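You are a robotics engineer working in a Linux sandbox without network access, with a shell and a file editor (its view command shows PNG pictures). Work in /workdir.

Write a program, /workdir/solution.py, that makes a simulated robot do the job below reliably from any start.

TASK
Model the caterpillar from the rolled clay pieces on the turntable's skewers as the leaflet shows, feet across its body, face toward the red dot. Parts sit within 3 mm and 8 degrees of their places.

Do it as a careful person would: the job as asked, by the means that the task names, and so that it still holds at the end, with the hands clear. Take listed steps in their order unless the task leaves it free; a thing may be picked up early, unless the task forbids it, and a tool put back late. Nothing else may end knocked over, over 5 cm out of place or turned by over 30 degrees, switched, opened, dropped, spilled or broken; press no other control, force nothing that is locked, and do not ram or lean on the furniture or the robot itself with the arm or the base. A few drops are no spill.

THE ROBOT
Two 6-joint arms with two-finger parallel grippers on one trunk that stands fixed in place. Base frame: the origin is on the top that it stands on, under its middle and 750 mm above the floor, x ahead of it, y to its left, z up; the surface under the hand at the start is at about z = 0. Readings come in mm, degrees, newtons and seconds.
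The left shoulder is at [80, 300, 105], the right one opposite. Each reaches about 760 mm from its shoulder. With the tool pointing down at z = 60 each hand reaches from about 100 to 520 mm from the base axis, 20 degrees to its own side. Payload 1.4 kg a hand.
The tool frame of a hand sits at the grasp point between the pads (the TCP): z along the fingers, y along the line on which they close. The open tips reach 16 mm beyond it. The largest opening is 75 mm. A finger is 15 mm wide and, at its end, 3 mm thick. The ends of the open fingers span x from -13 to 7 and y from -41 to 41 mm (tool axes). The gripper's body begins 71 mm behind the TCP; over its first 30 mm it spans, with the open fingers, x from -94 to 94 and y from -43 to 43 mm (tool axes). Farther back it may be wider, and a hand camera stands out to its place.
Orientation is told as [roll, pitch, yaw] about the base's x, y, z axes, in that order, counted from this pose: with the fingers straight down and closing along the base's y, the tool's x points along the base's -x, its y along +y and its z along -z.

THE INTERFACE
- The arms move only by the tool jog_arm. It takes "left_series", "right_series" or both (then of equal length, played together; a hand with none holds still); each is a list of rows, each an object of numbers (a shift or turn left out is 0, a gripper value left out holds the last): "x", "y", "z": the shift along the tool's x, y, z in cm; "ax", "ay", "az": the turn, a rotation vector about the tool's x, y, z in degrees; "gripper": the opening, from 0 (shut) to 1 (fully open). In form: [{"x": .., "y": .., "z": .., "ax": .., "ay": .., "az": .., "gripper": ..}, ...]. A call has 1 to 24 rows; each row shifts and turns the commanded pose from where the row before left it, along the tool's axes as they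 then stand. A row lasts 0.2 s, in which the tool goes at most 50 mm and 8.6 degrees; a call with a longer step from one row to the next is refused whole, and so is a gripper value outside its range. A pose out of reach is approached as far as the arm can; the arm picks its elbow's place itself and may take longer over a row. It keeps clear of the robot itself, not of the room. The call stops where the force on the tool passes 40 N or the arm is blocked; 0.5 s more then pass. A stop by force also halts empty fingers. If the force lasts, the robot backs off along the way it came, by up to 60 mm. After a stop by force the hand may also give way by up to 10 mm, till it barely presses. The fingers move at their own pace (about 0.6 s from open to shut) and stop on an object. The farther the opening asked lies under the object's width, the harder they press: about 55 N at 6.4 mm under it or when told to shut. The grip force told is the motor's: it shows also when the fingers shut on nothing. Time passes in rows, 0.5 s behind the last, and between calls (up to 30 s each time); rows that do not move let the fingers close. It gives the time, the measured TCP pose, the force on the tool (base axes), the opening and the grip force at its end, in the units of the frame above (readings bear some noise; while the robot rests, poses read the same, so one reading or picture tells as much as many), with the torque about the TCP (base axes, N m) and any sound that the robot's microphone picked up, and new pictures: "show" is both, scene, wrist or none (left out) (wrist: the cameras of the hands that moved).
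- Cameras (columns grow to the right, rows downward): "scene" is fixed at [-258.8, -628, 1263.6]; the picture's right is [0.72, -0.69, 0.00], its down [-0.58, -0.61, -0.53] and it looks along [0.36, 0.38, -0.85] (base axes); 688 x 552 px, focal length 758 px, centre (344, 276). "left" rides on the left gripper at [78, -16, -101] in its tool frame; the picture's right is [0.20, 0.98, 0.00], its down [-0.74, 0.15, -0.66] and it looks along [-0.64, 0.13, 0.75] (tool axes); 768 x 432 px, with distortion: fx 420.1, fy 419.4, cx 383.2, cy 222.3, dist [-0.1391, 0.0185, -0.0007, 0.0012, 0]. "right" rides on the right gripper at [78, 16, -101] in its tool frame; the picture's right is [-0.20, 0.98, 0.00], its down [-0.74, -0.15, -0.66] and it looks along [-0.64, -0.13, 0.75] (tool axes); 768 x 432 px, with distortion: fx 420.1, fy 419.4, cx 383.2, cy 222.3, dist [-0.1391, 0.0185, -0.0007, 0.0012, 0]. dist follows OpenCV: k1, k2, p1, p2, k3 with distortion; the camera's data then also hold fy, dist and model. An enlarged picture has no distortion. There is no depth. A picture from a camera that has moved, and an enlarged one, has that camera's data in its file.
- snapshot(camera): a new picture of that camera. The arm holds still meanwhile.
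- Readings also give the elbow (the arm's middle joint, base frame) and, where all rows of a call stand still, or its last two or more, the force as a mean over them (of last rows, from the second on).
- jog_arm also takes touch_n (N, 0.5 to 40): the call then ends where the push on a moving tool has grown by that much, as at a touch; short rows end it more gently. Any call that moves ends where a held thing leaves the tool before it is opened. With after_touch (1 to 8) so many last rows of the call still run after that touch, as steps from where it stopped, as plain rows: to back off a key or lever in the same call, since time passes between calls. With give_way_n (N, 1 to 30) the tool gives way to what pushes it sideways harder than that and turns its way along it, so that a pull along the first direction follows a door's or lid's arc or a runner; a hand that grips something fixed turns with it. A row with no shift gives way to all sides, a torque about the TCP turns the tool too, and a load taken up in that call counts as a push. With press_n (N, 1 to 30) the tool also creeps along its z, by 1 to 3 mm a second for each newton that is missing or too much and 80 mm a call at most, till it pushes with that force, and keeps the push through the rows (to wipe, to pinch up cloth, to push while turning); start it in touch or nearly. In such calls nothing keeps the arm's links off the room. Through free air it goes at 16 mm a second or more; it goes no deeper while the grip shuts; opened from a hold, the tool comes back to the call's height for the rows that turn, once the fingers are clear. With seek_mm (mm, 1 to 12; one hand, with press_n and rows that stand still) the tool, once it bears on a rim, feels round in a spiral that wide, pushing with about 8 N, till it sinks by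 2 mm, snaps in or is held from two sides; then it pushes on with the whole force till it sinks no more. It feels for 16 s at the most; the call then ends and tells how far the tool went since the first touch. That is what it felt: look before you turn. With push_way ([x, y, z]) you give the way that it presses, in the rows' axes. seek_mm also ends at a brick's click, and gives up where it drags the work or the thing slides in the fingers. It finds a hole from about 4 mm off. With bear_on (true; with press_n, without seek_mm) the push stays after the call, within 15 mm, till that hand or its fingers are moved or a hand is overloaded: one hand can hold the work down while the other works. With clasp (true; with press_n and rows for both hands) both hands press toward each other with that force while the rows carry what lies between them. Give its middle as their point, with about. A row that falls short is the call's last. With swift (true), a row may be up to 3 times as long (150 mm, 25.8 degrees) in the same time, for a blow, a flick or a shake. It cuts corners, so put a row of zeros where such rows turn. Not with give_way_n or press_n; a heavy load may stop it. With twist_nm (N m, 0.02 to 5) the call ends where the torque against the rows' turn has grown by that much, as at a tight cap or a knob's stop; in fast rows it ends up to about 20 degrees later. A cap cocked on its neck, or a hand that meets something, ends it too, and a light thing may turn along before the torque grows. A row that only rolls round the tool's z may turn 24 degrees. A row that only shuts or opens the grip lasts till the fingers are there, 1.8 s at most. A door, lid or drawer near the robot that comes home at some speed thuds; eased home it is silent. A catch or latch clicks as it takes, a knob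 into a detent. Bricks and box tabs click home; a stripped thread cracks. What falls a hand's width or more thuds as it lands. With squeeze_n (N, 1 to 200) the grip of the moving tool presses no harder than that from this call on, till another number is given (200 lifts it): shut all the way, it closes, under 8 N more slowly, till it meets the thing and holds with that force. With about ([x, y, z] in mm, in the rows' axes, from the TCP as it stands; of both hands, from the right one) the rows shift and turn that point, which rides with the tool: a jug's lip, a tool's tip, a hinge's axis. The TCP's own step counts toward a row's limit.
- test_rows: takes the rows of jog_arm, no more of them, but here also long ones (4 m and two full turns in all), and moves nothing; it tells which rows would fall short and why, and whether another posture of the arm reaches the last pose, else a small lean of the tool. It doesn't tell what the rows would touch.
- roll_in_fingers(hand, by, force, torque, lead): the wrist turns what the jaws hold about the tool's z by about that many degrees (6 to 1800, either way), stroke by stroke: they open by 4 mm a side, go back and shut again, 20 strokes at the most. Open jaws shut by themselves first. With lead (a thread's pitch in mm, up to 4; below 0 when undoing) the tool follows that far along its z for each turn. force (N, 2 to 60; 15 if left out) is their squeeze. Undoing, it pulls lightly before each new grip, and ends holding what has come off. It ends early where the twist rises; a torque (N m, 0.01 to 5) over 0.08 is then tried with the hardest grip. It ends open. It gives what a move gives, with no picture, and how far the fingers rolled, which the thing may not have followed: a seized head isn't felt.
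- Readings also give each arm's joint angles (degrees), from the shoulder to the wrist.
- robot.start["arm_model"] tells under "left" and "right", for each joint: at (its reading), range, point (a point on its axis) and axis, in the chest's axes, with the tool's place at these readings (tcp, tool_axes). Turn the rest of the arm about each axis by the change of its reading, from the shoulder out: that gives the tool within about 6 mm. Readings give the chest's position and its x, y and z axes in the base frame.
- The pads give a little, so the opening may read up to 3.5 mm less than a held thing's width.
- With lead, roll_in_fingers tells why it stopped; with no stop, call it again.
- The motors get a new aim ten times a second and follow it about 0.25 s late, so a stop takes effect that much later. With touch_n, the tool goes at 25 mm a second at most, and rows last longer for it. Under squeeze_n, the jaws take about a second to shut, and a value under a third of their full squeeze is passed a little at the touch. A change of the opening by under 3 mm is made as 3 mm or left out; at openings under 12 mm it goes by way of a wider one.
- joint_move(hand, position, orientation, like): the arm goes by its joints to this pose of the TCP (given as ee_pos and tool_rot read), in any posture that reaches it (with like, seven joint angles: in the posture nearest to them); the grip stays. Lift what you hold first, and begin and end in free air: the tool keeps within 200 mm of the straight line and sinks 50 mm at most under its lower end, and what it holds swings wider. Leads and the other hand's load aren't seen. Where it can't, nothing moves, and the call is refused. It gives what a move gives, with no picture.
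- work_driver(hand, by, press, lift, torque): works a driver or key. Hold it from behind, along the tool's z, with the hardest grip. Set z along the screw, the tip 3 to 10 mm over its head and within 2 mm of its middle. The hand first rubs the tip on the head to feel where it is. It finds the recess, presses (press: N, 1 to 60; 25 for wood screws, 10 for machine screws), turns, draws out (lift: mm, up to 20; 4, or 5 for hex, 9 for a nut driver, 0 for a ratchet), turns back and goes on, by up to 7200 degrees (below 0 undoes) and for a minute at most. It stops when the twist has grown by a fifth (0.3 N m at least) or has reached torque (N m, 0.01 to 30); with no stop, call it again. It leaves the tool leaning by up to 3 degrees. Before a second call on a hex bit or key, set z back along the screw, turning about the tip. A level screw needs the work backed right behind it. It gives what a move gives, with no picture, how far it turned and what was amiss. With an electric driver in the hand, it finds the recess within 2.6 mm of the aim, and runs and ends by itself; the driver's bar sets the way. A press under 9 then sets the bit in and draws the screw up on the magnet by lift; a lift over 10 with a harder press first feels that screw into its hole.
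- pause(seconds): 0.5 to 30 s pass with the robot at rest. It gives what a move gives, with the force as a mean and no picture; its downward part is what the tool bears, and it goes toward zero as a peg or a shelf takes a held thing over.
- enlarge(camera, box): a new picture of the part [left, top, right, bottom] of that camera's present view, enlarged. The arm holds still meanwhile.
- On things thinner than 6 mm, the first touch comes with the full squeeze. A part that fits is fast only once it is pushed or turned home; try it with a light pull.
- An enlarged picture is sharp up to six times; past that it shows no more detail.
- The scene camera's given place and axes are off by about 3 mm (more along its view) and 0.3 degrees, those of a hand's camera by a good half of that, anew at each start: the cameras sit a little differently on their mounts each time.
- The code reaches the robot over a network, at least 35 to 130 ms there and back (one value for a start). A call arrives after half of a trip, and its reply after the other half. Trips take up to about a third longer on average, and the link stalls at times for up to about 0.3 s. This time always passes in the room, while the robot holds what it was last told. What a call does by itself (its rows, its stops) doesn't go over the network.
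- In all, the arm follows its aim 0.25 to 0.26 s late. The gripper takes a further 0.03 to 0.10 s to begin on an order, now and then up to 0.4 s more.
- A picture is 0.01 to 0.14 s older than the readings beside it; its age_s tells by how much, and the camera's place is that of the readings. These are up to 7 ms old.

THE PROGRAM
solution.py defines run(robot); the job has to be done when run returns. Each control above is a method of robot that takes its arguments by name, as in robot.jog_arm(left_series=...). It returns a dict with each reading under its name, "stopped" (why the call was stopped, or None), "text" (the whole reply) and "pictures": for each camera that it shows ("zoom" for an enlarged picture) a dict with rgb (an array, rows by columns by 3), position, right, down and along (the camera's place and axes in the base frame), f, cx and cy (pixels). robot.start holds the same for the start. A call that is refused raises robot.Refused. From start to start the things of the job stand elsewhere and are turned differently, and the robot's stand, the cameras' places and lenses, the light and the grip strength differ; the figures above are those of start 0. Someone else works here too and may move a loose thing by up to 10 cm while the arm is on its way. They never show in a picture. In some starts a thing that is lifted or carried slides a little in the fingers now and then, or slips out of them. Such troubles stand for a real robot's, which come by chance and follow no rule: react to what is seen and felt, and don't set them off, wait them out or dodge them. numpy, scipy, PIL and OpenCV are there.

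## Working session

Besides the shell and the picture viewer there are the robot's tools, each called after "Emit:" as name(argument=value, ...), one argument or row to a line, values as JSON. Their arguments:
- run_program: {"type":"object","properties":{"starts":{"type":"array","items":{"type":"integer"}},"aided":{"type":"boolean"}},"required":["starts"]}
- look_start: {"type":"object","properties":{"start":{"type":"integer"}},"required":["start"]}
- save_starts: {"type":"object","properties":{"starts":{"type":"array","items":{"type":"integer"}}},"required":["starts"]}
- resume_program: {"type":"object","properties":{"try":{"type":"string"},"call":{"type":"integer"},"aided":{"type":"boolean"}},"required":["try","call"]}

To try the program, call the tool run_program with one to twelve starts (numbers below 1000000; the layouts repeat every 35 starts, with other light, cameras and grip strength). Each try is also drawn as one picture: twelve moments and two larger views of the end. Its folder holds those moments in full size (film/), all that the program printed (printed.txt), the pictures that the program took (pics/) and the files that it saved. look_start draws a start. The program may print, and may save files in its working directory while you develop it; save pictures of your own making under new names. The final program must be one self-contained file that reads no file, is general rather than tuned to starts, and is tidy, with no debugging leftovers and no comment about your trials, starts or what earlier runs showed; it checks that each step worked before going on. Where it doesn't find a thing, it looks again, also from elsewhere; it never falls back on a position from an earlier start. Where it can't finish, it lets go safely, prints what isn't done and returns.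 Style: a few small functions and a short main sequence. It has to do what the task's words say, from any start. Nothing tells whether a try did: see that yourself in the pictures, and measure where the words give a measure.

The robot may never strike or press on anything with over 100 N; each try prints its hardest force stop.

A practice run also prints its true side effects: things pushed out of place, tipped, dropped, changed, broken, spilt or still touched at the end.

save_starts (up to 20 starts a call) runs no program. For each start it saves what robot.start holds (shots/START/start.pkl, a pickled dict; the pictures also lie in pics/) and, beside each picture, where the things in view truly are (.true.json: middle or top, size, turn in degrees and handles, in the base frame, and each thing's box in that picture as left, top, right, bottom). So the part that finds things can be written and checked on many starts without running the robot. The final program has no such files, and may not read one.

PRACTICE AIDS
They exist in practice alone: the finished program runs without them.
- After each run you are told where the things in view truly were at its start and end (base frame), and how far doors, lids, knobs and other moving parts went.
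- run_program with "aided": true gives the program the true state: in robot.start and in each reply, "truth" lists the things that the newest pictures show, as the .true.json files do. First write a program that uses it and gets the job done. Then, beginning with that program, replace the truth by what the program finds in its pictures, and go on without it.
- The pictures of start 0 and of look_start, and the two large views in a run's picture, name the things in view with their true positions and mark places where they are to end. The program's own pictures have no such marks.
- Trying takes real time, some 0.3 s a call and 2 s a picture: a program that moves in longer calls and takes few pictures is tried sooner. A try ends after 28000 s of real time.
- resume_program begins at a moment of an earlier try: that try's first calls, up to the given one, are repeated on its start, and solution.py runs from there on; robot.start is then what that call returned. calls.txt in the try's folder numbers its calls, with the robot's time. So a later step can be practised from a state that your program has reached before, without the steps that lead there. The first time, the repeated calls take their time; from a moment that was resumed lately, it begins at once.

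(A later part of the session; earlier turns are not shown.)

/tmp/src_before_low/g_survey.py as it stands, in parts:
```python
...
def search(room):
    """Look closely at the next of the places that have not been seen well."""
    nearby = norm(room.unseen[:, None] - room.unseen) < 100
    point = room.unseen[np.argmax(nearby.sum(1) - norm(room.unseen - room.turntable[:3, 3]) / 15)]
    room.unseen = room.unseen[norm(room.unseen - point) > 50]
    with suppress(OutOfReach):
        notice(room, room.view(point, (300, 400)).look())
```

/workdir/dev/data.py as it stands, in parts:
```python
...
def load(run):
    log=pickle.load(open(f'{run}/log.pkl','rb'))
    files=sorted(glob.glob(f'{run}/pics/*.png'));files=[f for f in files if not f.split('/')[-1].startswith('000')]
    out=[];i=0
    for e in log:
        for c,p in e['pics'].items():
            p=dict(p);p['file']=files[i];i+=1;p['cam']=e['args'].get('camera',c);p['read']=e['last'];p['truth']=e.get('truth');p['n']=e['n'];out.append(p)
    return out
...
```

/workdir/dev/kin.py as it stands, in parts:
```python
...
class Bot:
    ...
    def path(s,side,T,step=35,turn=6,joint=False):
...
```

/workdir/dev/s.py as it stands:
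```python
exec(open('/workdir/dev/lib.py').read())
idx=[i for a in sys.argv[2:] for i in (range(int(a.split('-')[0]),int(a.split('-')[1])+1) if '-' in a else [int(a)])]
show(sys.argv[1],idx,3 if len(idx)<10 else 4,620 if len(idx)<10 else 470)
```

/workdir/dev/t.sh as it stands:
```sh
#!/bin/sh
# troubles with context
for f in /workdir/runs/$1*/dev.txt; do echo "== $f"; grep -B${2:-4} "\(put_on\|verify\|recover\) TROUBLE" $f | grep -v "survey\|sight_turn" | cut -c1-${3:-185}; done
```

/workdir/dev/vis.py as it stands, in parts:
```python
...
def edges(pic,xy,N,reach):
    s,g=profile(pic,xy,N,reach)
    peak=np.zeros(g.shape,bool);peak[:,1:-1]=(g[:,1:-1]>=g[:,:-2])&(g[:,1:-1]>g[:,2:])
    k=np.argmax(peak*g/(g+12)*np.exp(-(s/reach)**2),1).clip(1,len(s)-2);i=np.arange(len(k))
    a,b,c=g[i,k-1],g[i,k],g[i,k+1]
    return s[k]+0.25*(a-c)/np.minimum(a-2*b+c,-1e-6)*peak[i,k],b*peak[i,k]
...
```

Emit:
run_program(
  starts=[46,53,48,45,56,57],
  aided=true,
)

```text
start 46: the program ran to its end; ended at 1352 s after 919 calls; force stops 0; side effects: none; picture: runs/047_start46/film.png
truly, at the start (base frame, mm): modelling turntable middle [376.0, -56.0, 74.0], turned -90.0 degrees; pair of clay feet middle [153.0, 139.0, 7.0], turned -154.0 degrees; grey clay ball middle [368.0, 481.0, 25.0], turned 155.0 degrees; red clay ball middle [576.0, 240.0, 22.0], turned -86.0 degrees; yellow clay bobble middle [181.0, -168.0, 9.0], turned 26.0 degrees; pair of clay feet middle [259.0, 194.0, 17.0], turned 75.0 degrees; cream clay ball middle [139.0, 223.0, 19.0], turned 151.0 degrees; yellow clay bobble middle [451.0, -329.0, 19.0], turned -57.0 degrees; pair of clay feet middle [254.0, 252.0, 17.0], turned -75.0 degrees; brown clay ball middle [421.0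, 139.0, 25.0], turned -116.0 degrees; yellow clay bobble middle [214.0, -239.0, 19.0], turned -107.0 degrees; blue clay collar middle [162.0, -246.0, 6.0], turned 35.0 degrees; green clay head middle [208.0, -334.0, 35.0], turned -88.0 degrees; red clay feeler middle [333.0, -449.0, 15.0], turned 3.0 degrees; red clay feeler middle [307.0, -241.0, 16.0], turned -65.0 degrees; caterpillar ware board middle [356.0, -56.0, 12.0], turned -90.0 degrees
truly, at the end (base frame, mm): modelling turntable middle [376.0, -56.0, 74.0], turned -90.0 degrees; pair of clay feet middle [378.0, -92.0, 53.0], turned -89.0 degrees; grey clay ball middle [372.0, 3.0, 83.0], turned -145.0 degrees; pair of clay feet middle [368.0, -131.0, 53.0], turned -91.0 degrees; red clay ball middle [382.0, -47.0, 81.0], turned -175.0 degrees; yellow clay bobble middle [382.0, -48.0, 112.0], turned 10.0 degrees; pair of clay feet middle [372.0, 1.0, 53.0], turned 90.0 degrees; cream clay ball middle [378.0, -92.0, 78.0], turned -39.0 degrees; yellow clay bobble middle [377.0, -93.0, 105.0], turned -102.0 degrees; pair of clay feet middle [382.0, -48.0, 53.0], turned -90.0 degrees; brown clay ball middle [368.0, -131.0, 74.0], turned -69.0 degrees; yellow clay bobble middle [367.0, -131.0, 99.0], turned 179.0 degrees; blue clay collar middle [372.0, 2.0, 112.0], turned -143.0 degrees; green clay head middle [372.0, 3.0, 143.0], turned -89.0 degrees; red clay feeler middle [372.0, -10.0, 174.0], turned -57.0 degrees; red clay feeler middle [371.0, 14.0, 174.0], turned 166.0 degrees
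The caterpillar is done.
built 15 t 1352.0 calls 890 pics 290

start 53: the program ran to its end; ended at 1928 s after 1280 calls; force stops 0; side effects: none; picture: runs/047_start53/film.png
truly, at the start (base frame, mm): modelling turntable middle [369.0, -117.0, 74.0], turned -89.0 degrees; pair of clay feet middle [194.0, 187.0, 17.0], turned -144.0 degrees; grey clay ball middle [378.0, 151.0, 34.0], turned 90.0 degrees; pair of clay feet middle [243.0, 290.0, 11.0], turned 81.0 degrees; red clay ball middle [528.0, 167.0, 22.0], turned -177.0 degrees; yellow clay bobble middle [324.0, -373.0, 19.0], turned 58.0 degrees; pair of clay feet middle [301.0, 139.0, 17.0], turned 156.0 degrees; cream clay ball middle [404.0, 250.0, 29.0], turned 91.0 degrees; yellow clay bobble middle [225.0, -376.0, 19.0], turned -1.0 degrees; pair of clay feet middle [462.0, 262.0, 17.0], turned 18.0 degrees; brown clay ball middle [365.0, 345.0, 15.0], turned 165.0 degrees; yellow clay bobble middle [461.0, -416.0, 19.0], turned -51.0 degrees; blue clay collar middle [417.0, -509.0, 16.0], turned 124.0 degrees; green clay head middle [439.0, -334.0, 35.0], turned 48.0 degrees; red clay feeler middle [320.0, -430.0, 16.0], turned 172.0 degrees; red clay feeler middle [181.0, -478.0, 6.0], turned 131.0 degrees
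truly, at the end (base frame, mm): modelling turntable middle [369.0, -117.0, 74.0], turned -89.0 degrees; pair of clay feet middle [371.0, -154.0, 53.0], turned -89.0 degrees; grey clay ball middle [364.0, -59.0, 83.0], turned 98.0 degrees; pair of clay feet middle [362.0, -192.0, 53.0], turned 91.0 degrees; red clay ball middle [375.0, -109.0, 81.0], turned 165.0 degrees; yellow clay bobble middle [372.0, -154.0, 105.0], turned 119.0 degrees; pair of clay feet middle [375.0, -110.0, 53.0], turned 91.0 degrees; cream clay ball middle [372.0, -154.0, 78.0], turned -11.0 degrees; yellow clay bobble middle [362.0, -193.0, 99.0], turned 180.0 degrees; pair of clay feet middle [365.0, -60.0, 53.0], turned 91.0 degrees; brown clay ball middle [362.0, -193.0, 74.0], turned -18.0 degrees; yellow clay bobble middle [374.0, -109.0, 112.0], turned 70.0 degrees; blue clay collar middle [364.0, -59.0, 112.0], turned -139.0 degrees; green clay head middle [364.0, -59.0, 143.0], turned -93.0 degrees; red clay feeler middle [362.0, -70.0, 174.0], turned -178.0 degrees; red clay feeler middle [365.0, -45.0, 174.0], turned 179.0 degrees
the feet does not lie as it did; looking again
the fingers missed the feet; looking again
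the left arm stopped: stopped in row 5 (left hand): the held thing left the tool; the commanded pose is now the measured one; looking again
the left arm stopped: stopped in row 8 (left hand): the held thing left the tool; the commanded pose is now the measured one; looking again
the right arm stopped: stopped in row 22 (right hand): the held thing left the tool; the commanded pose is now the measured one; looking again
The caterpillar is done.
built 15 t 1928.1 calls 1247 pics 414

start 48: the program ran to its end; ended at 2377 s after 1749 calls; force stops 0; side effects: none; picture: runs/047_start48/film.png
truly, at the start (base frame, mm): modelling turntable middle [376.0, -56.0, 74.0], turned -90.0 degrees; pair of clay feet middle [263.0, 247.0, 17.0], turned 71.0 degrees; grey clay ball middle [445.0, 250.0, 34.0], turned -66.0 degrees; red clay ball middle [201.0, 308.0, 32.0], turned 176.0 degrees; yellow clay bobble middle [381.0, -443.0, 19.0], turned -57.0 degrees; pair of clay feet middle [155.0, 390.0, 7.0], turned -102.0 degrees; cream clay ball middle [333.0, 371.0, 19.0], turned 132.0 degrees; yellow clay bobble middle [203.0, -145.0, 19.0], turned -86.0 degrees; pair of clay feet middle [204.0, 155.0, 17.0], turned 161.0 degrees; brown clay ball middle [437.0, 149.0, 25.0], turned 79.0 degrees; yellow clay bobble middle [204.0, -228.0, 19.0], turned -96.0 degrees; blue clay collar middle [267.0, -198.0, 16.0], turned 114.0 degrees; green clay head middle [228.0, -308.0, 35.0], turned -129.0 degrees; red clay feeler middle [317.0, -341.0, 16.0], turned -113.0 degrees; red clay feeler middle [435.0, -401.0, 16.0], turned -86.0 degrees; caterpillar ware board middle [356.0, -56.0, 12.0], turned -90.0 degrees
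truly, at the end (base frame, mm): modelling turntable middle [376.0, -56.0, 74.0], turned -90.0 degrees; pair of clay feet middle [382.0, -48.0, 53.0], turned 90.0 degrees; grey clay ball middle [372.0, 3.0, 83.0], turned -97.0 degrees; pair of clay feet middle [372.0, 2.0, 53.0], turned -89.0 degrees; red clay ball middle [382.0, -47.0, 81.0], turned 22.0 degrees; yellow clay bobble middle [368.0, -130.0, 99.0], turned 47.0 degrees; pair of clay feet middle [368.0, -131.0, 53.0], turned -90.0 degrees; cream clay ball middle [378.0, -92.0, 78.0], turned -74.0 degrees; yellow clay bobble middle [382.0, -47.0, 112.0], turned -28.0 degrees; pair of clay feet middle [378.0, -93.0, 53.0], turned 90.0 degrees; brown clay ball middle [368.0, -131.0, 74.0], turned 127.0 degrees; yellow clay bobble middle [378.0, -93.0, 105.0], turned -157.0 degrees; blue clay collar middle [372.0, 2.0, 112.0], turned 140.0 degrees; green clay head middle [371.0, 1.0, 143.0], turned -90.0 degrees; red clay feeler middle [371.0, 12.0, 174.0], turned -161.0 degrees; red clay feeler middle [372.0, -10.0, 174.0], turned -74.0 degrees
the right arm stopped: stopped in row 7 (right hand): the held thing left the tool; the commanded pose is now the measured one; looking again
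The caterpillar is done.
built 15 t 2376.7 calls 1722 pics 594

start 45: the program ran to its end; ended at 1794 s after 1279 calls; force stops 0; side effects: none; picture: runs/047_start45/film.png
truly, at the start (base frame, mm): modelling turntable middle [376.0, -106.0, 74.0], turned -90.0 degrees; pair of clay feet middle [164.0, -57.0, 7.0], turned 29.0 degrees; grey clay ball middle [418.0, 253.0, 34.0], turned -169.0 degrees; pair of clay feet middle [320.0, 205.0, 17.0], turned 93.0 degrees; yellow clay bobble middle [340.0, -527.0, 9.0], turned 112.0 degrees; pair of clay feet middle [215.0, 366.0, 7.0], turned -49.0 degrees; cream clay ball middle [488.0, 251.0, 29.0], turned 60.0 degrees; yellow clay bobble middle [337.0, -361.0, 19.0], turned -46.0 degrees; pair of clay feet middle [318.0, 264.0, 17.0], turned 28.0 degrees; brown clay ball middle [237.0, 220.0, 25.0], turned 24.0 degrees; yellow clay bobble middle [200.0, -398.0, 19.0], turned 1.0 degrees; blue clay collar middle [483.0, -370.0, 16.0], turned -30.0 degrees; green clay head middle [218.0, -459.0, 35.0], turned -40.0 degrees; red clay feeler middle [223.0, -139.0, 16.0], turned -24.0 degrees; red clay feeler middle [297.0, -416.0, 16.0], turned -135.0 degrees; caterpillar ware board middle [356.0, -106.0, 12.0], turned -90.0 degrees
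truly, at the end (base frame, mm): modelling turntable middle [376.0, -106.0, 74.0], turned -90.0 degrees; pair of clay feet middle [368.0, -181.0, 53.0], turned -90.0 degrees; grey clay ball middle [372.0, -47.0, 83.0], turned 163.0 degrees; pair of clay feet middle [372.0, -48.0, 53.0], turned 90.0 degrees; red clay ball middle [381.0, -98.0, 81.0], turned -144.0 degrees; yellow clay bobble middle [381.0, -98.0, 112.0], turned -127.0 degrees; pair of clay feet middle [378.0, -143.0, 53.0], turned 89.0 degrees; cream clay ball middle [377.0, -143.0, 78.0], turned 62.0 degrees; pair of clay feet middle [381.0, -98.0, 53.0], turned 90.0 degrees; blue clay collar middle [371.0, -48.0, 112.0], turned 76.0 degrees; green clay head middle [372.0, -48.0, 143.0], turned -89.0 degrees; red clay feeler middle [372.0, -60.0, 174.0], turned -1.0 degrees; red clay feeler middle [372.0, -36.0, 174.0], turned -14.0 degrees
the left arm stopped: stopped in row 6 (left hand): the held thing left the tool; the commanded pose is now the measured one; looking again
the right arm cannot reach there; looking again
the right arm cannot reach there; looking again
The caterpillar is done.
built 15 t 1793.8 calls 1252 pics 422

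start 56: the program ran to its end; ended at 1615 s after 1109 calls; force stops 0; side effects: none; picture: runs/047_start56/film.png
truly, at the start (base frame, mm): modelling turntable middle [376.0, -56.0, 74.0], turned -90.0 degrees; pair of clay feet middle [415.0, 339.0, 17.0], turned 121.0 degrees; grey clay ball middle [335.0, 183.0, 34.0], turned 99.0 degrees; pair of clay feet middle [198.0, 330.0, 17.0], turned 71.0 degrees; red clay ball middle [349.0, 383.0, 22.0], turned -22.0 degrees; yellow clay bobble middle [335.0, -212.0, 19.0], turned -175.0 degrees; pair of clay feet middle [203.0, 112.0, 17.0], turned 119.0 degrees; cream clay ball middle [197.0, 245.0, 29.0], turned -4.0 degrees; yellow clay bobble middle [402.0, -286.0, 19.0], turned -44.0 degrees; pair of clay feet middle [405.0, 221.0, 17.0], turned 92.0 degrees; brown clay ball middle [432.0, 162.0, 25.0], turned 106.0 degrees; yellow clay bobble middle [172.0, -290.0, 9.0], turned 136.0 degrees; blue clay collar middle [173.0, -199.0, 6.0], turned 142.0 degrees; green clay head middle [386.0, -442.0, 35.0], turned -76.0 degrees; red clay feeler middle [281.0, -423.0, 16.0], turned 34.0 degrees; red clay feeler middle [477.0, -315.0, 16.0], turned 36.0 degrees
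truly, at the end (base frame, mm): modelling turntable middle [376.0, -56.0, 74.0], turned -90.0 degrees; pair of clay feet middle [381.0, -48.0, 53.0], turned 90.0 degrees; grey clay ball middle [371.0, 2.0, 83.0], turned 71.0 degrees; pair of clay feet middle [368.0, -131.0, 53.0], turned -90.0 degrees; red clay ball middle [382.0, -48.0, 81.0], turned -101.0 degrees; yellow clay bobble middle [378.0, -93.0, 105.0], turned 168.0 degrees; pair of clay feet middle [378.0, -93.0, 53.0], turned 90.0 degrees; cream clay ball middle [378.0, -93.0, 78.0], turned -52.0 degrees; yellow clay bobble middle [368.0, -131.0, 99.0], turned 163.0 degrees; pair of clay feet middle [372.0, 3.0, 53.0], turned 90.0 degrees; brown clay ball middle [368.0, -131.0, 74.0], turned 152.0 degrees; yellow clay bobble middle [382.0, -48.0, 112.0], turned -1.0 degrees; blue clay collar middle [371.0, 2.0, 112.0], turned -126.0 degrees; green clay head middle [371.0, 2.0, 143.0], turned -91.0 degrees; red clay feeler middle [371.0, 16.0, 174.0], turned 27.0 degrees; red clay feeler middle [372.0, -11.0, 174.0], turned -16.0 degrees
the fingers missed the cream ball; looking again
the bobble does not lie as it did; looking again
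the right arm falls short; looking again
The caterpillar is done.
built 15 t 1614.9 calls 1087 pics 375

start 57: the program ran to its end; ended at 1319 s after 966 calls; force stops 0; side effects: none; picture: runs/047_start57/film.png
truly, at the start (base frame, mm): modelling turntable middle [376.0, 44.0, 74.0], turned -90.0 degrees; pair of clay feet middle [241.0, 290.0, 17.0], turned 4.0 degrees; grey clay ball middle [474.0, 409.0, 34.0], turned -17.0 degrees; pair of clay feet middle [350.0, 329.0, 17.0], turned 153.0 degrees; red clay ball middle [367.0, 441.0, 32.0], turned 142.0 degrees; yellow clay bobble middle [172.0, -215.0, 9.0], turned -136.0 degrees; pair of clay feet middle [380.0, 544.0, 7.0], turned 18.0 degrees; cream clay ball middle [430.0, 269.0, 29.0], turned 60.0 degrees; yellow clay bobble middle [201.0, -328.0, 19.0], turned 85.0 degrees; pair of clay feet middle [568.0, 335.0, 7.0], turned 96.0 degrees; brown clay ball middle [131.0, 240.0, 15.0], turned -83.0 degrees; yellow clay bobble middle [225.0, -273.0, 19.0], turned -123.0 degrees; blue clay collar middle [448.0, -272.0, 16.0], turned 8.0 degrees; green clay head middle [174.0, -59.0, 25.0], turned -125.0 degrees; red clay feeler middle [454.0, -165.0, 16.0], turned -149.0 degrees; red clay feeler middle [355.0, -176.0, 16.0], turned -76.0 degrees
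truly, at the end (base frame, mm): modelling turntable middle [376.0, 44.0, 74.0], turned -90.0 degrees; pair of clay feet middle [371.0, 102.0, 53.0], turned 90.0 degrees; grey clay ball middle [371.0, 102.0, 83.0], turned -47.0 degrees; pair of clay feet middle [382.0, 52.0, 53.0], turned 90.0 degrees; red clay ball middle [381.0, 53.0, 81.0], turned 85.0 degrees; yellow clay bobble middle [382.0, 52.0, 112.0], turned 28.0 degrees; pair of clay feet middle [367.0, -31.0, 53.0], turned -90.0 degrees; cream clay ball middle [378.0, 8.0, 78.0], turned 2.0 degrees; yellow clay bobble middle [378.0, 7.0, 105.0], turned 144.0 degrees; pair of clay feet middle [377.0, 7.0, 53.0], turned 90.0 degrees; brown clay ball middle [367.0, -30.0, 74.0], turned 104.0 degrees; yellow clay bobble middle [367.0, -31.0, 99.0], turned -153.0 degrees; green clay head middle [371.0, 103.0, 143.0], turned -89.0 degrees; red clay feeler middle [370.0, 115.0, 174.0], turned 38.0 degrees; red clay feeler middle [373.0, 91.0, 174.0], turned -10.0 degrees
The caterpillar is done.
built 15 t 1319.3 calls 937 pics 297
```

```bash
cd /workdir; for s in 46 53 48 45 56 57; do f=runs/047_start$s/dev.txt; echo "== $s lowNONE $(grep -c 'low_way NONE' $f) rests $(grep -c best_rest $f) nudges $(grep -c NUDGED $f) straighten $(grep -c 'straighten done' $f) minclear $(grep -o 'clear -*[0-9]*' $f | sort -k2 -n | head -1) last: $(grep 'inspect feeler' $f | tail -1 | awk '{print $NF}')"; grep "put_on.*DONE" $f | awk '{printf "%s:%s ", $5, $2}'; echo; done; sh dev/t.sh 047_start4[58] 2 150 | grep -v "^--"; sh dev/t.sh 047_start56 3 150 | grep -v "^--"
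```

```text
== 46 lowNONE 0 rests 3 nudges 2 straighten 0 minclear clear 10 last: 4/0
feet:t192 feet:t253 feet:t310 feet:t418 grey:t482 red:t569 cream:t673 brown:t737 bobble:t807 bobble:t870 bobble:t1004 collar:t1047 head:t1093 feeler:t1190 feeler:t1245 
== 53 lowNONE 0 rests 6 nudges 4 straighten 1 minclear clear 9 last: 3/4
feet:t264 feet:t391 feet:t541 feet:t653 grey:t703 red:t967 cream:t1028 brown:t1126 bobble:t1184 bobble:t1249 bobble:t1311 collar:t1360 head:t1626 feeler:t1689 feeler:t1858 
== 48 lowNONE 0 rests 4 nudges 25 straighten 0 minclear clear 17 last: 7/6
feet:t192 feet:t244 feet:t299 feet:t391 grey:t455 red:t508 cream:t568 brown:t637 bobble:t732 bobble:t796 bobble:t899 collar:t945 head:t1168 feeler:t1228 feeler:t1437 
== 45 lowNONE 2 rests 5 nudges 7 straighten 0 minclear clear 15 last: 2/0
feet:t192 feet:t241 feet:t336 feet:t377 grey:t531 red:t597 cream:t652 brown:t727 bobble:t790 bobble:t849 bobble:t913 collar:t958 head:t1010 feeler:t1094 feeler:t1735 
== 56 lowNONE 0 rests 1 nudges 7 straighten 0 minclear clear 17 last: 3/2
feet:t180 feet:t229 feet:t291 feet:t400 grey:t451 red:t519 cream:t681 brown:t735 bobble:t978 bobble:t1039 bobble:t1112 collar:t1156 head:t1212 feeler:t1263 feeler:t1311 
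== 57 lowNONE 0 rests 2 nudges 5 straighten 0 minclear clear 13 last: 3/3
feet:t188 feet:t234 feet:t285 feet:t337 grey:t385 red:t438 cream:t490 brown:t612 bobble:t691 bobble:t754 bobble:t816 collar:t868 head:t930 feeler:t993 feeler:t1190 
== /workdir/runs/047_start45/dev.txt
[267 t413 v83] low_way 0.7s clear 21 z [ 62  78  78  78  78  89 125 174 203]
[268 t417 v83] STOP stopped in row 6 (left hand): the held thing left the tool; the commanded pose is now the measured one
[268 t417 v83] put_on TROUBLE Stopped the left arm stopped: stopped in row 6 (left hand): the held thing left the tool; the commanded pose is now the 
[861 t1250 v265]    measure_load feeler q0.94 m0 at [358.5 -56.6 211.8] tilt 8 moved [ 0.  -0.1  0.2] 8.6 true [372.0, -61.0, 197.0] 0 -3.0
[861 t1250 v265]       straight 0.7 0 err [0.5 0.7 6.5] 8.2deg F [0.8 0.4 0.8] 16.1
[861 t1250 v265] put_on TROUBLE OutOfReach the right arm cannot reach there ['put_on', 'thread_on', 'straight', 'straight']
[1042 t1508 v336]    sight_seat head q0.97 m1 at [357.9 -43.8 142.4] tilt 0 moved [-0.1 -0.9 -0.5] 1.4 true [372.0, -48.0, 143.0] 0 -89.0
[1042 t1508 v336]       straight 1.5 0 err [ 3.5  0.5 18.1] 4.1deg F [ 0.6 -1.3  0.1] 16.1
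[1042 t1508 v336] put_on TROUBLE OutOfReach the right arm cannot reach there ['put_on', 'thread_on', 'straight', 'straight']
== /workdir/runs/047_start48/dev.txt
[652 t968 v201] low_way 0.7s clear 25 z [ 62  78  78  78 102 114 114 138 193]
[653 t973 v201] STOP stopped in row 7 (right hand): the held thing left the tool; the commanded pose is now the measured one
[653 t973 v201] put_on TROUBLE Stopped the right arm stopped: stopped in row 7 (right hand): the held thing left the tool; the commanded pose is now t
== /workdir/runs/047_start56/dev.txt
[354 t558 v106]    approach cream ball q1.00 m1 at [213.7 229.9  30.2] tilt 1 moved [ 1.7 -1.1  3. ] 0.6 true [197.0, 245.0, 29.0] 0 -4.0
[357 t561 v106]       straight 2 3 err [-0.6 -0.2 -1.8] 0.3deg F [-1.2 -2.8 -0.2] 49.9
[363 t567 v106]       straight 1 6 err [1.5 0.6 4.3] 0.5deg F [ 0.8  2.1 -0.2] 49.9
[365 t569 v106] put_on TROUBLE Trouble the fingers missed the cream ball ['put_on', 'fetch', 'take_up', 'grasp']
[498 t770 v154]    examine bobble q0.19 m0 at [ 165.6 -308.6   18. ] tilt 2 moved [ 3.6 -2.6 10.2] 1.8 true [152.0, -363.0, 9.0] 0 136.0
[499 t774 v154] best_grasp bobble 3.1 right pitch -0 slant 8 21.0
[501 t777 v155]    approach bobble q0.06 m0 at [ 174.7 -304.6    8.4] tilt 0 moved [12.7  1.4  0.6] 0.4 true [152.0, -363.0, 9.0] 0 136.0
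[501 t777 v155] put_on TROUBLE Trouble the bobble does not lie as it did ['put_on', 'fetch', 'take_up', 'grasp', 'approach']
[532 t833 v169] inspect bobble False None 
[536 t844 v171]    examine bobble q1.00 m0 at [ 139.2 -372.9    7.4] tilt 1 moved [-0.8 -0.9 -0.4] 1.5 true [152.0, -363.0, 9.0] 0 136.0
[539 t849 v173]    examine bobble q1.00 m0 at [ 136.6 -376.4    7.9] tilt 2 moved [-3.4 -4.4  0.1] 2.5 true [152.0, -363.0, 9.0] 0 136.0
[540 t854 v173] put_on TROUBLE OutOfReach the right arm falls short ['put_on', 'fetch', 'find', 'examine', 'view', 'travel', 'follow']
```

View /workdir/runs/047_start45/film.png

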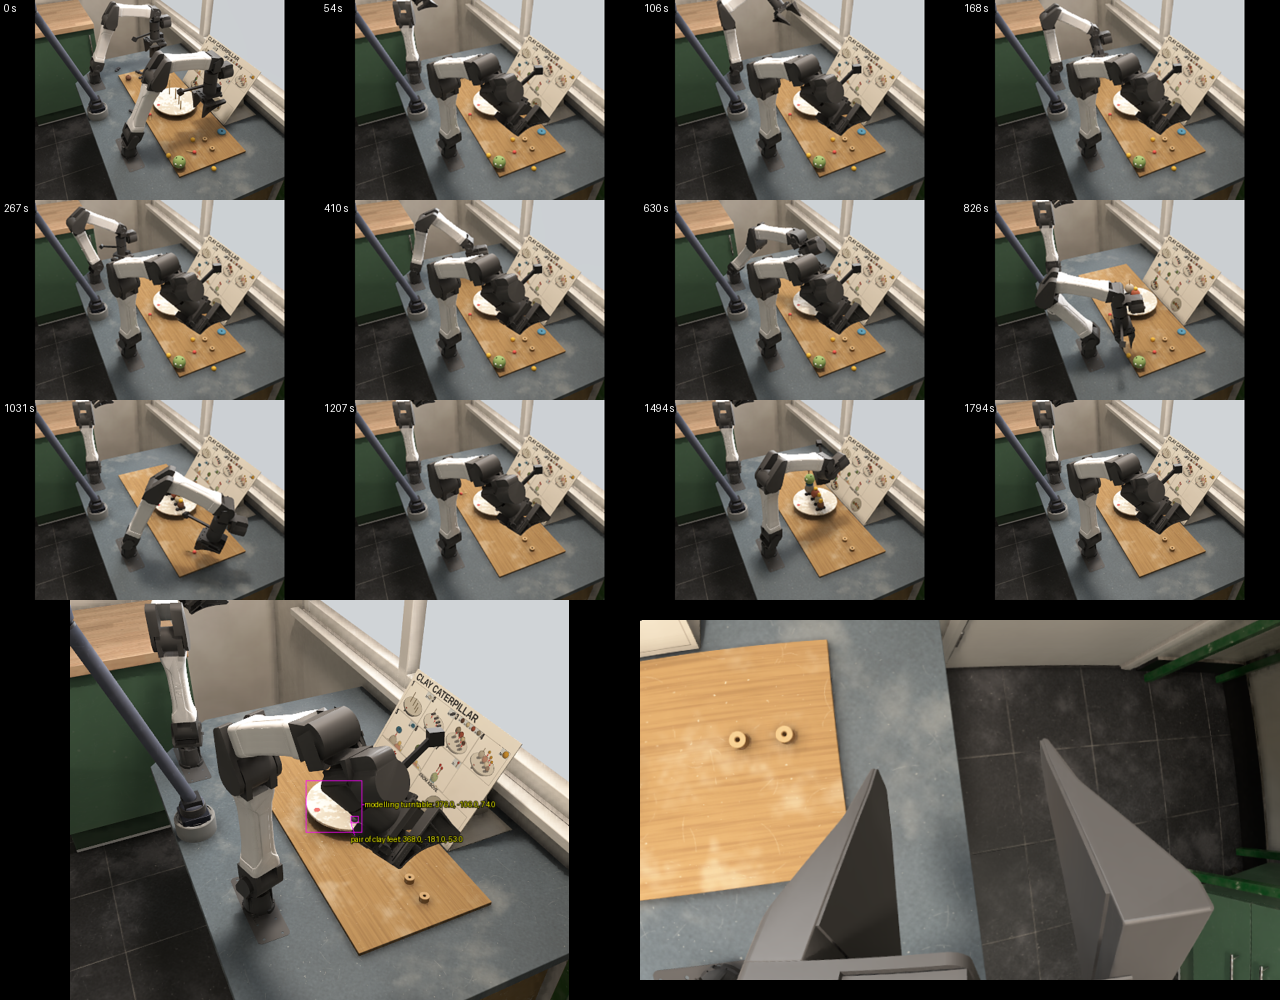

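```bash
cd /workdir && cat dev/nud.py; grep -h "NUDGED\|inspect feeler\|inspect head\|feeler DONE" runs/047_start48/dev.txt | sed 's/  */ /g; s/^\[[0-9]* t[0-9]* //; s/ -*0\. -*0\. -*0\. *\]/]/; s/ -*0\. *\]/]/' | cut -c1-170 | head -90
```

```text
import sys,re,glob
for f in sorted(glob.glob(f'/workdir/runs/{sys.argv[1]}*/dev.txt')):
    print('==',f[14:-8]);out=[]
    for l in open(f):
        w=l.split()
        if 'NUDGED' in l:
            s=[x for x in w if re.match(r'^-?[\d.]+:',x)];out.append(f"\n   {w[2]} {w[4]} {w[5]} {s[0].split(':')[1]}>{s[-2].split(':')[1] if len(s)>1 else ''}>{s[-1].split(':')[1]} n{len(s)} {w[-1]}")
        elif '] inspect feeler' in l:
            m=re.search(r'feeler (\w+) \[\s*(\S+)\s+(\S+)',l);out.append(f"{m[1][0]}({m[2]},{m[3]}){w[-1]}" if m else 'None')
        elif 'put_on feeler DONE' in l: out.append('\n PUT')
        elif 'straighten done' in l and out: out.append('\n STRAIGHTEN')
    print(' '.join(out))
v214] inspect head False None 
v236] inspect head True [-0.3 0.9 0.8 -0.3 0.1 1.2] 
v245] put_on feeler DONE cpu 290 rss 326
v248] inspect feeler False [ 3.1 2.3] 8
v257] NUDGED x- r-40/0 1.3:-3.4,-2.5 2.1:-2.8,-2.4 3.9:-1.6,-2.2 5.1:-0.3,-1.8 5.0:-0.4,-1.8 6.2:0.8,-2.3 6.3:0.9,-2.4 7.4:2.0,-2.5 7
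v260] inspect feeler False [-0.4 3.8] 7
v270] NUDGED y- r-40/0 -0.5:-4.0,-0.4 0.5:-3.1,-1.2 2.6:-3.0,-1.3 3.5:-3.0,-0.9 6.0:-0.9,1.5 6.3:-0.4,2.5 7.2:0.5,2.8 7.9:1.2,2.9 8.4:1.7,3.0 7
v273] inspect feeler False [ 3.4 -0.9] 7
v282] NUDGED x- r-40/0 -0.8:-3.8,0.9 -0.2:-3.5,0.9 1.8:-3.0,1.5 3.1:-2.5,2.0 4.7:-1.0,1.4 6.1:0.3,1.6 6.5:0.8,1.8 7.2:1.6,2.0 1
v285] inspect feeler True [-0.7 -0.4] 0
v287] inspect head True [ 0.6 1. -1.2 -0.2 0.3 1.6] 0
v300] put_on feeler DONE cpu 340 rss 326
v303] inspect feeler False [ 4.7 -1.] 8/9
v313] NUDGED x- r-40/0 0.1:-3.7,1.9 0.4:-4.1,1.6 3.0:-3.4,2.2 4.1:-3.0,2.1 5.5:-1.6,2.3 7.4:0.4,2.1 8.1:1.1,2.4 8.1:1.1,2.5 9.5:2.5,1.9 7/1
v316] inspect feeler False [ 4.5 -1.3] 8/9
v325] NUDGED x- r-40/0 0.6:-4.5,1.4 1.0:-4.3,1.4 2.3:-3.5,2.1 4.8:-2.3,2.7 5.2:-1.8,2.5 6.8:-0.2,2.5 7.6:0.6,2.8 8.6:1.7,2.8 8/2
v328] inspect feeler False [ 4.6 -1.9] 8/10
v336] NUDGED x- r-40/0 -0.3:-4.8,1.5 -0.4:-5.0,1.4 2.0:-4.1,2.2 4.8:-2.5,2.9 5.5:-1.7,3.0 7.0:-0.1,3.1 8.7:1.5,3.2 8/4
v339] inspect feeler True [-0.2 -2.] 8/4
v341] inspect head True [ 0.5 0.9 -1.3 -0.3 0.6] 8/4
v344] inspect feeler False [ 3.1 -1.6] 8/4
v353] NUDGED x- r-40/0 -0.5:-1.4,-2.6 -0.2:-1.5,-3.6 0.7:-1.2,-3.4 2.0:-1.0,-3.1 2.8:-0.6,-3.0 3.4:-0.1,-2.5 4.5:1.0,-2.4 5.6:2.1,-2.8 7/11
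v356] inspect feeler False [-0.6 3.9] 7/11
v365] NUDGED y- r-30/-8 -0.4:-3.1,-1.1 0.5:-2.8,-1.2 2.3:-3.2,-1.2 4.6:-2.0,-0.1 6.9:0.5,0.4 7.3:1.1,1.3 7.1:1.2,2.0 8.1:2.2,2.3 7/11
v368] inspect feeler False [ 3.5 -1.1] 7/11
v375] NUDGED x- r-40/0 0.5:-2.9,-2.4 2.0:-1.6,-2.8 3.9:0.2,-3.4 3.9:0.2,-3.5 4.5:0.9,-3.6 5.5:1.9,-3.6 7/11
v378] inspect feeler False [-1.7 3.7] 7/11
v388] NUDGED y- r-40/0 -0.1:-3.5,-1.7 0.9:-3.8,-1.6 1.7:-4.6,-1.3 4.6:-1.9,-1.8 5.6:-0.9,-1.7 7.0:-0.1,-0.8 8.3:1.2,-0.4 8.2:1.1,0.3 9.0:2.0,1.2 9/11
v391] inspect feeler False [ 3.6 -2.2] 9/11
v404] NUDGED x- r-40/0 -0.1:-0.4,-0.4 0.2:-0.1,-0.6 0.8:0.1,-0.6 2.3:0.1,-0.5 2.4:0.1,-0.4 2.4:0.1,-0.3 2.7:0.2,-0.3 2.9:0.4,-0.1 4.5:0.8,0.1 4.6:0.9,-0.0 4.9:1.3,-0.0 6.
v407] inspect feeler False [-2.9 4.] 8/12
v415] NUDGED y- r-40/0 -0.4:-2.8,-3.4 0.7:-3.3,-3.4 1.9:-3.0,-3.3 4.2:-2.3,-3.5 6.0:-0.3,-4.8 7.4:1.0,-5.1 8.9:2.5,-5.3 9/12
v418] inspect feeler False [-4.9 -1.2] 9/12
v428] NUDGED x+ r-40/0 0.1:-4.9,-1.1 1.1:-4.5,-1.2 2.1:-4.8,-1.3 3.4:-3.8,-1.1 5.5:-1.8,-1.4 7.3:0.0,-1.3 8.5:1.1,-1.7 8.6:1.1,-1.9 9.9:2.7,-2.1 6/12
v431] inspect feeler True [ 2.2 -2.3] 6/12
v433] inspect head True [ 0.6 0.8 -1.3 -0.1 0.6 0.2] 6/12
v436] inspect feeler False [ 5. -3.4] 6/12
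v445] NUDGED x- r-40/0 -0.6:-5.3,2.7 0.4:-4.8,3.1 1.5:-4.3,3.5 3.2:-4.0,3.9 4.6:-3.3,4.9 7.0:-0.9,4.6 8.4:0.6,4.7 10.0:2.2,4.3 6/7
v448] inspect feeler False [-1. -3.6] 6/7
v457] NUDGED y+ r-40/0 0.4:-4.0,1.2 0.7:-3.6,0.8 1.5:-3.4,0.7 3.9:-2.0,0.4 5.0:-0.9,-0.2 6.4:0.2,-1.0 6.9:1.0,-1.6 7.6:1.5,-2.0 7/10
v460] inspect feeler False [ 5.6 0.9] 7/10
v470] NUDGED x- r-40/0 0.1:-5.5,-0.9 1.2:-4.9,-0.3 2.4:-4.7,-0.3 4.5:-3.8,0.3 5.9:-2.6,0.2 7.8:-0.6,0.5 9.8:1.1,3.1 9.8:1.3,4.2 10.6:2.2,4.3 7/7
v473] inspect feeler False [-1. -3.6] 9/7
v483] NUDGED y+ r-40/0 0.0:-3.7,1.1 1.3:-3.4,0.7 3.5:-2.4,0.4 4.4:-1.5,0.1 5.6:-0.3,0.2 6.4:0.3,-2.4 7.4:1.4,-4.6 7.4:1.4,-6.2 8.0:1.9,-6.8 9/10
v486] inspect feeler False [ 5.7 1.1] 9/10
v496] NUDGED x- r-40/0 -0.5:-6.5,-1.8 0.6:-5.6,-1.1 2.3:-5.1,-0.6 4.2:-4.3,-0.0 6.3:-2.1,1.0 8.3:-0.2,3.2 9.1:0.8,3.5 9.7:1.4,3.5 10.0:1.7,3.6 9/8
v499] inspect feeler False [-1.7 -3.5] 9/8
v507] NUDGED y+ r-40/0 -0.4:-3.7,1.5 1.1:-3.0,1.0 4.5:-1.3,0.2 4.1:-1.7,0.6 5.5:-0.4,0.5 6.3:0.4,0.4 7.5:1.5,0.4 9/3
v510] inspect feeler False [-1.8 -3.2] 9/8
v519] NUDGED y+ r-40/0 -0.9:-2.5,1.5 0.9:-1.8,0.6 2.2:-1.5,0.5 3.6:-1.6,0.3 5.2:-0.3,0.3 6.3:0.8,0.3 6.7:1.2,0.4 7.4:1.8,0.5 9/4
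v522] inspect feeler True [-2.2 0.4] 9/4
v524] inspect head True [ 1.1 -0.2 -0.5 -0.1 0.9 0.4] 9/4
v527] inspect feeler False [ 3.3 -3.] 9/4
v536] NUDGED x- r-40/0 0.3:0.0,3.2 0.8:0.6,3.8 0.6:0.4,3.8 1.1:0.7,4.0 1.8:0.9,4.3 2.4:0.8,4.3 2.5:1.1,4.6 3.6:1.5,4.8 8/8
v539] inspect feeler False [-0.8 -4.] 8/8
v547] NUDGED y+ r-30/-8 -0.1:-4.4,0.9 1.7:-3.9,0.6 2.7:-3.2,0.2 3.7:-2.6,0.3 5.8:-0.4,-0.2 6.6:0.3,-2.0 7.9:1.7,-2.8 7/8
v550] inspect feeler False [ 3.5 1.2] 7/8
v557] NUDGED x- r-40/0 0.4:-1.8,-3.2 0.6:-1.4,-3.4 1.0:-1.2,-3.3 2.2:-0.4,-2.9 3.3:0.7,-2.8 4.0:1.6,-2.5 7/8
v560] inspect feeler False [-0.8 3.9] 7/8
v569] NUDGED y- r-30/-8 -0.3:-2.0,-1.8 0.7:-2.1,-1.6 1.3:-2.1,-1.6 4.0:-1.9,-1.0 5.0:-1.2,-0.3 5.6:-0.6,0.2 6.7:0.5,0.7 7.8:1.7,1.0 7/8
v572] inspect feeler True [ 3.4 0.1] 7/8
v574] inspect head True [ 0.6 0.1 -1.5 -0.1 0.6 0.2] 7/8
v577] inspect feeler False [-1.3 -3.8] 7/8
v585] NUDGED y+ r-70/0 0.2:-3.9,1.2 1.9:-3.3,0.8 2.9:-3.0,1.6 3.9:-2.0,1.8 5.3:-0.7,1.8 6.8:0.6,1.9 8.4:2.2,2.1 7/6
v588] inspect feeler True [-3.1 1.] 7/6
v590] inspect head True [ 1.2 -0.2 -0.8 0. 0.7 0.4] 7/6
v593] inspect feeler True [ 3.2 -0.3] 7/6
```

```bash
cd /workdir && cat > /tmp/ns.py <<'E'
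import re,glob,sys,numpy as np
rows=[];first=[]
for f in sorted(sum([glob.glob(f'/workdir/runs/{p}*/dev.txt') for p in sys.argv[1:]],[])):
    last=None;pend=None;put=False
    for l in open(f):
        w=l.split()
        if 'put_on feeler DONE' in l: put=True
        if 'NUDGED' in l:
            s=[x for x in w if re.match(r'^-?[\d.]+:',x)]
            if not s: continue
            v=np.array([[float(u) for u in re.split('[:,]',x)] for x in s]);pend=(f[14:-8],w[4],w[5],last,v)
        elif '] inspect feeler' in l:
            m=re.search(r'feeler (\w+) \[\s*(\S+)\s+(\S+)',l)
            if not m: continue
            last=np.array([float(m[2]),float(m[3])])
            if put: first.append(np.hypot(*last));put=False
            if pend: rows.append(pend+(last,));pend=None
print('first',np.sort(first).round(1))
R=[]
for run,d,att,b,v,a in rows:
    u=np.array({'x+':(1,0),'x-':(-1,0),'y+':(0,1),'y-':(0,-1)}[d]);s=np.array([-u[1],u[0]])
    R.append((b@u,b@s,v[-1,1],v[-1,2],a@u,a@s,np.hypot(*a),int(att[1:].split('/')[0]),'xy'.index(d[0])))
R=np.array(R);print(len(R),'success',np.mean(R[:,6]<3))
def tab(name,x,edges):
    print(name,*[f'[{a},{b}): n{((x>=a)&(x<b)).sum()} ok{np.mean(R[(x>=a)&(x<b),6]<3):.2f} |' for a,b in zip(edges,edges[1:]) if ((x>=a)&(x<b)).any()])
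tab('side before',abs(R[:,1]),[0,.5,1,1.5,2,3,9]);tab('k',R[:,2],[-9,1.4,1.7,2,2.4,9]);tab('side end',abs(R[:,3]),[0,.5,1,1.5,2,3,9]);tab('pitch',abs(R[:,7]),[0,15,35,55,99]);tab('axis',R[:,8],[0,1,2])
print('after hist',np.histogram(R[:,6],np.arange(0,7,.5))[0])
print('fail: along after',np.sort(R[R[:,6]>3,4]).round(1))
E
python3 /tmp/ns.py 037 038 047; sed -n 1,60p dev/feel.py | cut -c1-200
```

```text
first [0.4 0.6 1.  1.2 1.3 1.5 1.7 1.7 1.8 1.8 2.3 2.3 2.8 2.9 3.  3.  3.  3.1
 3.1 3.5 3.9 3.9 4.  4.3 4.7 4.7 4.8 4.9 5.1 5.2 5.7 5.9 5.9 6. ]
111 success 0.3153153153153153
side before [0,0.5): n9 ok0.22 | [0.5,1): n21 ok0.43 | [1,1.5): n35 ok0.31 | [1.5,2): n18 ok0.61 | [2,3): n13 ok0.15 | [3,9): n15 ok0.00 |
k [1.4,1.7): n34 ok0.35 | [1.7,2): n36 ok0.39 | [2,2.4): n23 ok0.30 | [2.4,9): n18 ok0.11 |
side end [0,0.5): n10 ok0.50 | [0.5,1): n9 ok0.67 | [1,1.5): n11 ok0.45 | [1.5,2): n9 ok0.56 | [2,3): n29 ok0.31 | [3,9): n43 ok0.12 |
pitch [15,35): n24 ok0.29 | [35,55): n80 ok0.31 | [55,99): n7 ok0.43 |
axis [0,1): n52 ok0.25 | [1,2): n59 ok0.37 |
after hist [ 0  4  3  6 17  5 15 31 10  8  8  3  0]
fail: along after [-4.6 -4.5 -4.1 -3.9 -3.2 -0.1  0.   0.3  0.3  0.3  0.4  0.5  0.6  0.6
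  0.6  0.7  0.8  0.8  0.8  0.8  0.8  0.8  0.9  0.9  0.9  0.9  0.9  1.
  1.   1.   1.   1.   1.   1.   1.   1.1  1.1  1.1  1.1  1.1  1.1  1.2
  1.2  1.2  1.3  1.3  1.4  1.4  1.4  1.4  1.4  1.5  1.5  1.5  1.5  1.6
  1.7  1.7  1.7  1.7  1.7  1.7  1.7  1.8  2.1  2.2  2.2  2.2  2.3  2.9
  3.   3.   3.1  3.2  3.6  4.4]
exec(open('/workdir/dev/lib.py').read())
for run in sys.argv[1:]:
  for d in sorted(glob.glob(f'/workdir/runs/{run}*')):
    L=log(os.path.basename(d));print('==',d[14:]);last=None
    for i,e in enumerate(L):
        if e['built']<13 or not e['truth']: continue
        H=[t for t in e['truth'] if 'head' in t['name']]
        F=sorted([t for t in e['truth'] if 'feeler' in t['name'] and 165<t['centre'][2]<186],key=lambda t:t['centre'][1])
        if not H: continue
        s=' '.join(f"{'+' if t['centre'][1]>H[0]['centre'][1] else '-'}{t['tilt']}{'^' if t['centre'][2]>175.5 else ''}" for t in F)+('L' if e['load'] else '')+f" h{H[0]['tilt']}/{H[0]['yaw']:.0f}"
        if s!=last and F: print(f'v{i}:{s}',end=' | ')
        last=s
    print()
```

```bash
cd /workdir && cat > /tmp/np.py <<'E'
import re,glob,sys,numpy as np,pickle,os
P=[]
for f in sorted(sum([glob.glob(f'/workdir/runs/{p}*/dev.txt') for p in sys.argv[1:]],[])):
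    L=pickle.load(open(os.path.dirname(f)+'/log.pkl','rb'))
    for l in open(f):
        m=re.search(r'v(\d+)\] inspect feeler (\w+) \[\s*(\S+)\s+(\S+)',l)
        if not m or int(m[1])>=len(L): continue
        e=L[int(m[1])];F=[t for t in e['truth'] or [] if 'feeler' in t['name'] and 165<t['centre'][2]<186];H=[t for t in e['truth'] if 'head' in t['name']]
        if not F or not H or not e['fits']: continue
        g=e['fits'][0][1][:3,3];head=e['turntable']@np.array([-57.7,-3.7,0,1]);rel=(g-head[:3])[:2]
        t=max(F,key=lambda t:(np.array(t['centre'][:2])-H[0]['centre'][:2])@rel)
        if (np.array(t['centre'][:2])-H[0]['centre'][:2])@rel<0: continue
        P.append((np.hypot(float(m[3]),float(m[4].rstrip(']'))),t['tilt']))
P=np.array(P)
for a in np.arange(0,6.5,.25):
    s=P[(P[:,0]>=a)&(P[:,0]<a+.25),1].astype(int)
    if len(s): print(a,*[f'{v}:{c}' for v,c in zip(*np.unique(s,return_counts=True))])
E
python3 /tmp/np.py 037 038 047; sed -n '/v25[0-9]\]/,/v266\]/p' runs/047_start45/dev.txt | grep -v "sight_seat\|sight_turn" | tail -32 | sed 's/  */ /g' | cut -c1-150
```

```text
0.25 0:3
0.5 0:3
0.75 0:4
1.0 1:2 2:1
1.25 1:1 2:2
1.5 2:3 3:3
1.75 2:6 3:1
2.0 2:2 3:7 4:4
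2.25 3:7 4:6
2.5 3:1 4:4
2.75 4:1 5:3 6:2
3.0 4:3 5:5 6:4 7:1
3.25 6:4 7:7 8:1
3.5 7:14 8:5
3.75 7:15 8:5
4.0 7:3 8:8 9:1
4.25 8:2 9:4
4.5 8:2 9:3
4.75 8:1 9:6 10:2
5.0 9:5 10:2
5.25 10:4
5.5 10:2 11:2
5.75 10:1 11:2
6.0 11:1 12:2
6.25 12:1
[1175 t1712 v391] measure_load feeler q0.94 m0 at [360.2 -57.6 210.2] tilt 8 moved [-0. -0. 0.1] 7.8 true [372.0, -61.0, 196.0] 1 -1.0
[1180 t1716 v391] straight 0.7 5 err [-0. -0.2 -0.1] 0.2deg F [-1.1 0.1 -0.6] 16.1
[1184 t1720 v391] straight 1.5 4 err [-1.1 -0.5 7.6] 3.1deg F [0.1 0.5 1.3] 16.1
[1186 t1721 v392] measure_load feeler q0.84 m0 at [361.8 -59. 226.8] tilt 5 moved [ 0. 0.2 -0.3] 6.4 true [374.0, -62.0, 213.0] 5 -2.0
[1190 t1724 v394] straight 1.5 2 err [-0.2 0.9 0.4] 0.2deg F [ 0. -0.5 0. ] 16.1
[1191 t1724 v395] measure_load feeler q0.96 m0 at [359.3 -56.3 212.4] tilt 0 moved [-0. -0.1 0.3] 0.5 true [372.0, -61.0, 198.0] 0 -1.0
[1197 t1729 v395] straight 0.7 6 err [-1.2 0.4 -0.7] 0.7deg F [ 0.8 -0.4 0.1] 16.1
[1199 t1731 v395] straight 1.5 2 err [-0.3 0.1 0.4] 0.7deg F [ 0.1 -0.6 0.3] 16.1
[1200 t1731 v396] measure_load feeler q0.91 m0 at [359.3 -56.9 195.9] tilt 6 moved [-0. 0.1 -0.2] 6.1 true [372.0, -60.0, 182.0] 1 -1.0
[1202 t1733 v396] straight 0.9 2 err [ 0.7 -0.2 -0.3] 0.2deg F [-0.3 0.6 -0.2] 16.1
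[1204 t1735 v396] put_on feeler DONE cpu 412 rss 350
[1208 t1739 v399] inspect feeler True [-0.3 0.3 -0. 0. 0. 0. ] 9/0
[1211 t1743 v401] inspect head True [ 0.4 1.2 -1. -0.8 -0.1 0.9] 9/0
[1215 t1746 v404] inspect feeler False [-5.1 0.6 -0. -0. 0. 0. ] 9/0
[1215 t1746 v404] best_nudge right [ 0.5 5.1 -0. ] [ 0. -1. 0.] pitch -40 slant 0
[1220 t1756 v404] straight 1 3 err [0.4 0.1 0.2] 0.9deg F [-0.1 0.6 1.3] 64.0
[1221 t1756 v405] nudge feeler q1.00 m0 at [361.7 -27.7 189.1] tilt 9 moved [ 2.1 -1.1 0.5] 9.3 true [372.0, -33.0, 174.0] 9 -16.0
[1222 t1757 v405] straight 1.5 1 err [-0.7 0.2 0.6] 0.2deg F [0.6 0.7 0.9] 64.0
[1223 t1757 v406] nudge feeler q0.99 m0 at [362.2 -28.6 188.8] tilt 9 moved [ 0.6 -1. -0.3] 0.7 true [372.0, -33.0, 174.0] 9 -16.0
[1225 t1760 v407] nudge feeler q1.00 m0 at [362.5 -28.3 188.5] tilt 10 moved [ 0.3 0.3 -0.3] 1.1 true [372.0, -33.0, 174.0] 9 -16.0
[1227 t1762 v408] nudge feeler q1.00 m0 at [362.3 -28.2 188.8] tilt 10 moved [-0.2 0.1 0.4] 0.2 true [372.0, -33.0, 174.0] 9 -16.0
[1229 t1764 v409] nudge feeler q1.00 m0 at [362.3 -29.2 188.9] tilt 8 moved [-0. -1. 0.1] 1.5 true [372.0, -33.0, 174.0] 8 -16.0
[1231 t1766 v410] nudge feeler q1.00 m0 at [362.5 -31.5 188.9] tilt 6 moved [ 0.3 -2.3 -0. ] 3.6 true [372.0, -35.0, 174.0] 4 -15.0
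[1233 t1769 v411] nudge feeler q1.00 m0 at [362.6 -32.6 189.1] tilt 5 moved [ 0. -1.1 0.2] 2.1 true [372.0, -35.0, 174.0] 2 -15.0
[1235 t1771 v412] nudge feeler q1.00 m0 at [361.8 -34. 188.9] tilt 5 moved [-0.8 -1.3 -0.2] 1.9 true [372.0, -36.0, 174.0] 1 -15.0
[1237 t1773 v413] nudge feeler q1.00 m0 at [362.4 -34.6 188.9] tilt 7 moved [ 0.6 -0.7 -0.1] 2.3 true [372.0, -37.0, 174.0] 2 -14.0
[1237 t1773 v413] NUDGED x+ r-40/0 -0.2:-4.1,1.1 1.3:-4.4,1.4 2.7:-4.5,1.2 3.9:-3.5,1.1 6.1:-1.2,1.4 7.3:-0.1,1.4 8.6:1.2,0.6 9.3:1.9,1.2 2/0
[1239 t1776 v413] straight 1.5 2 err [-0. -0.2 1.3] 0.4deg F [ 0.3 -0.5 0.2] 64.0
[1240 t1777 v413] nudge done
[1244 t1782 v416] inspect feeler True [ 1.3 0.4 0. 0. 0. -0. ] 2/0
[1247 t1785 v418] inspect head True [ 0.4 1.1 -1.1 -0.9 0. 1. ] 2/0
[1251 t1788 v421] inspect feeler True [-0.5 0.4 -0. -0. 0. 0. ] 2/0
```

```bash
cd /workdir && grep "measure_load feeler\|best_seating\|best_grasp feeler\|feeler DONE\|put_on TROUBLE" runs/047_start45/dev.txt | awk -F'[[ ]' '$2>640' | sed 's/  */ /g; s/ at \[[^]]*\]//; s/moved \[[^]]*\]//; s/true \[[^]]*\]/true/; s/measure_load feeler//; s/^\[[0-9]* t[0-9]* //' | cut -c1-70 | paste - - | column -t -s$'\t'; python3 dev/s.py 047_start45 389 391 392 394-396
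```

```text
bash: column: command not found
```

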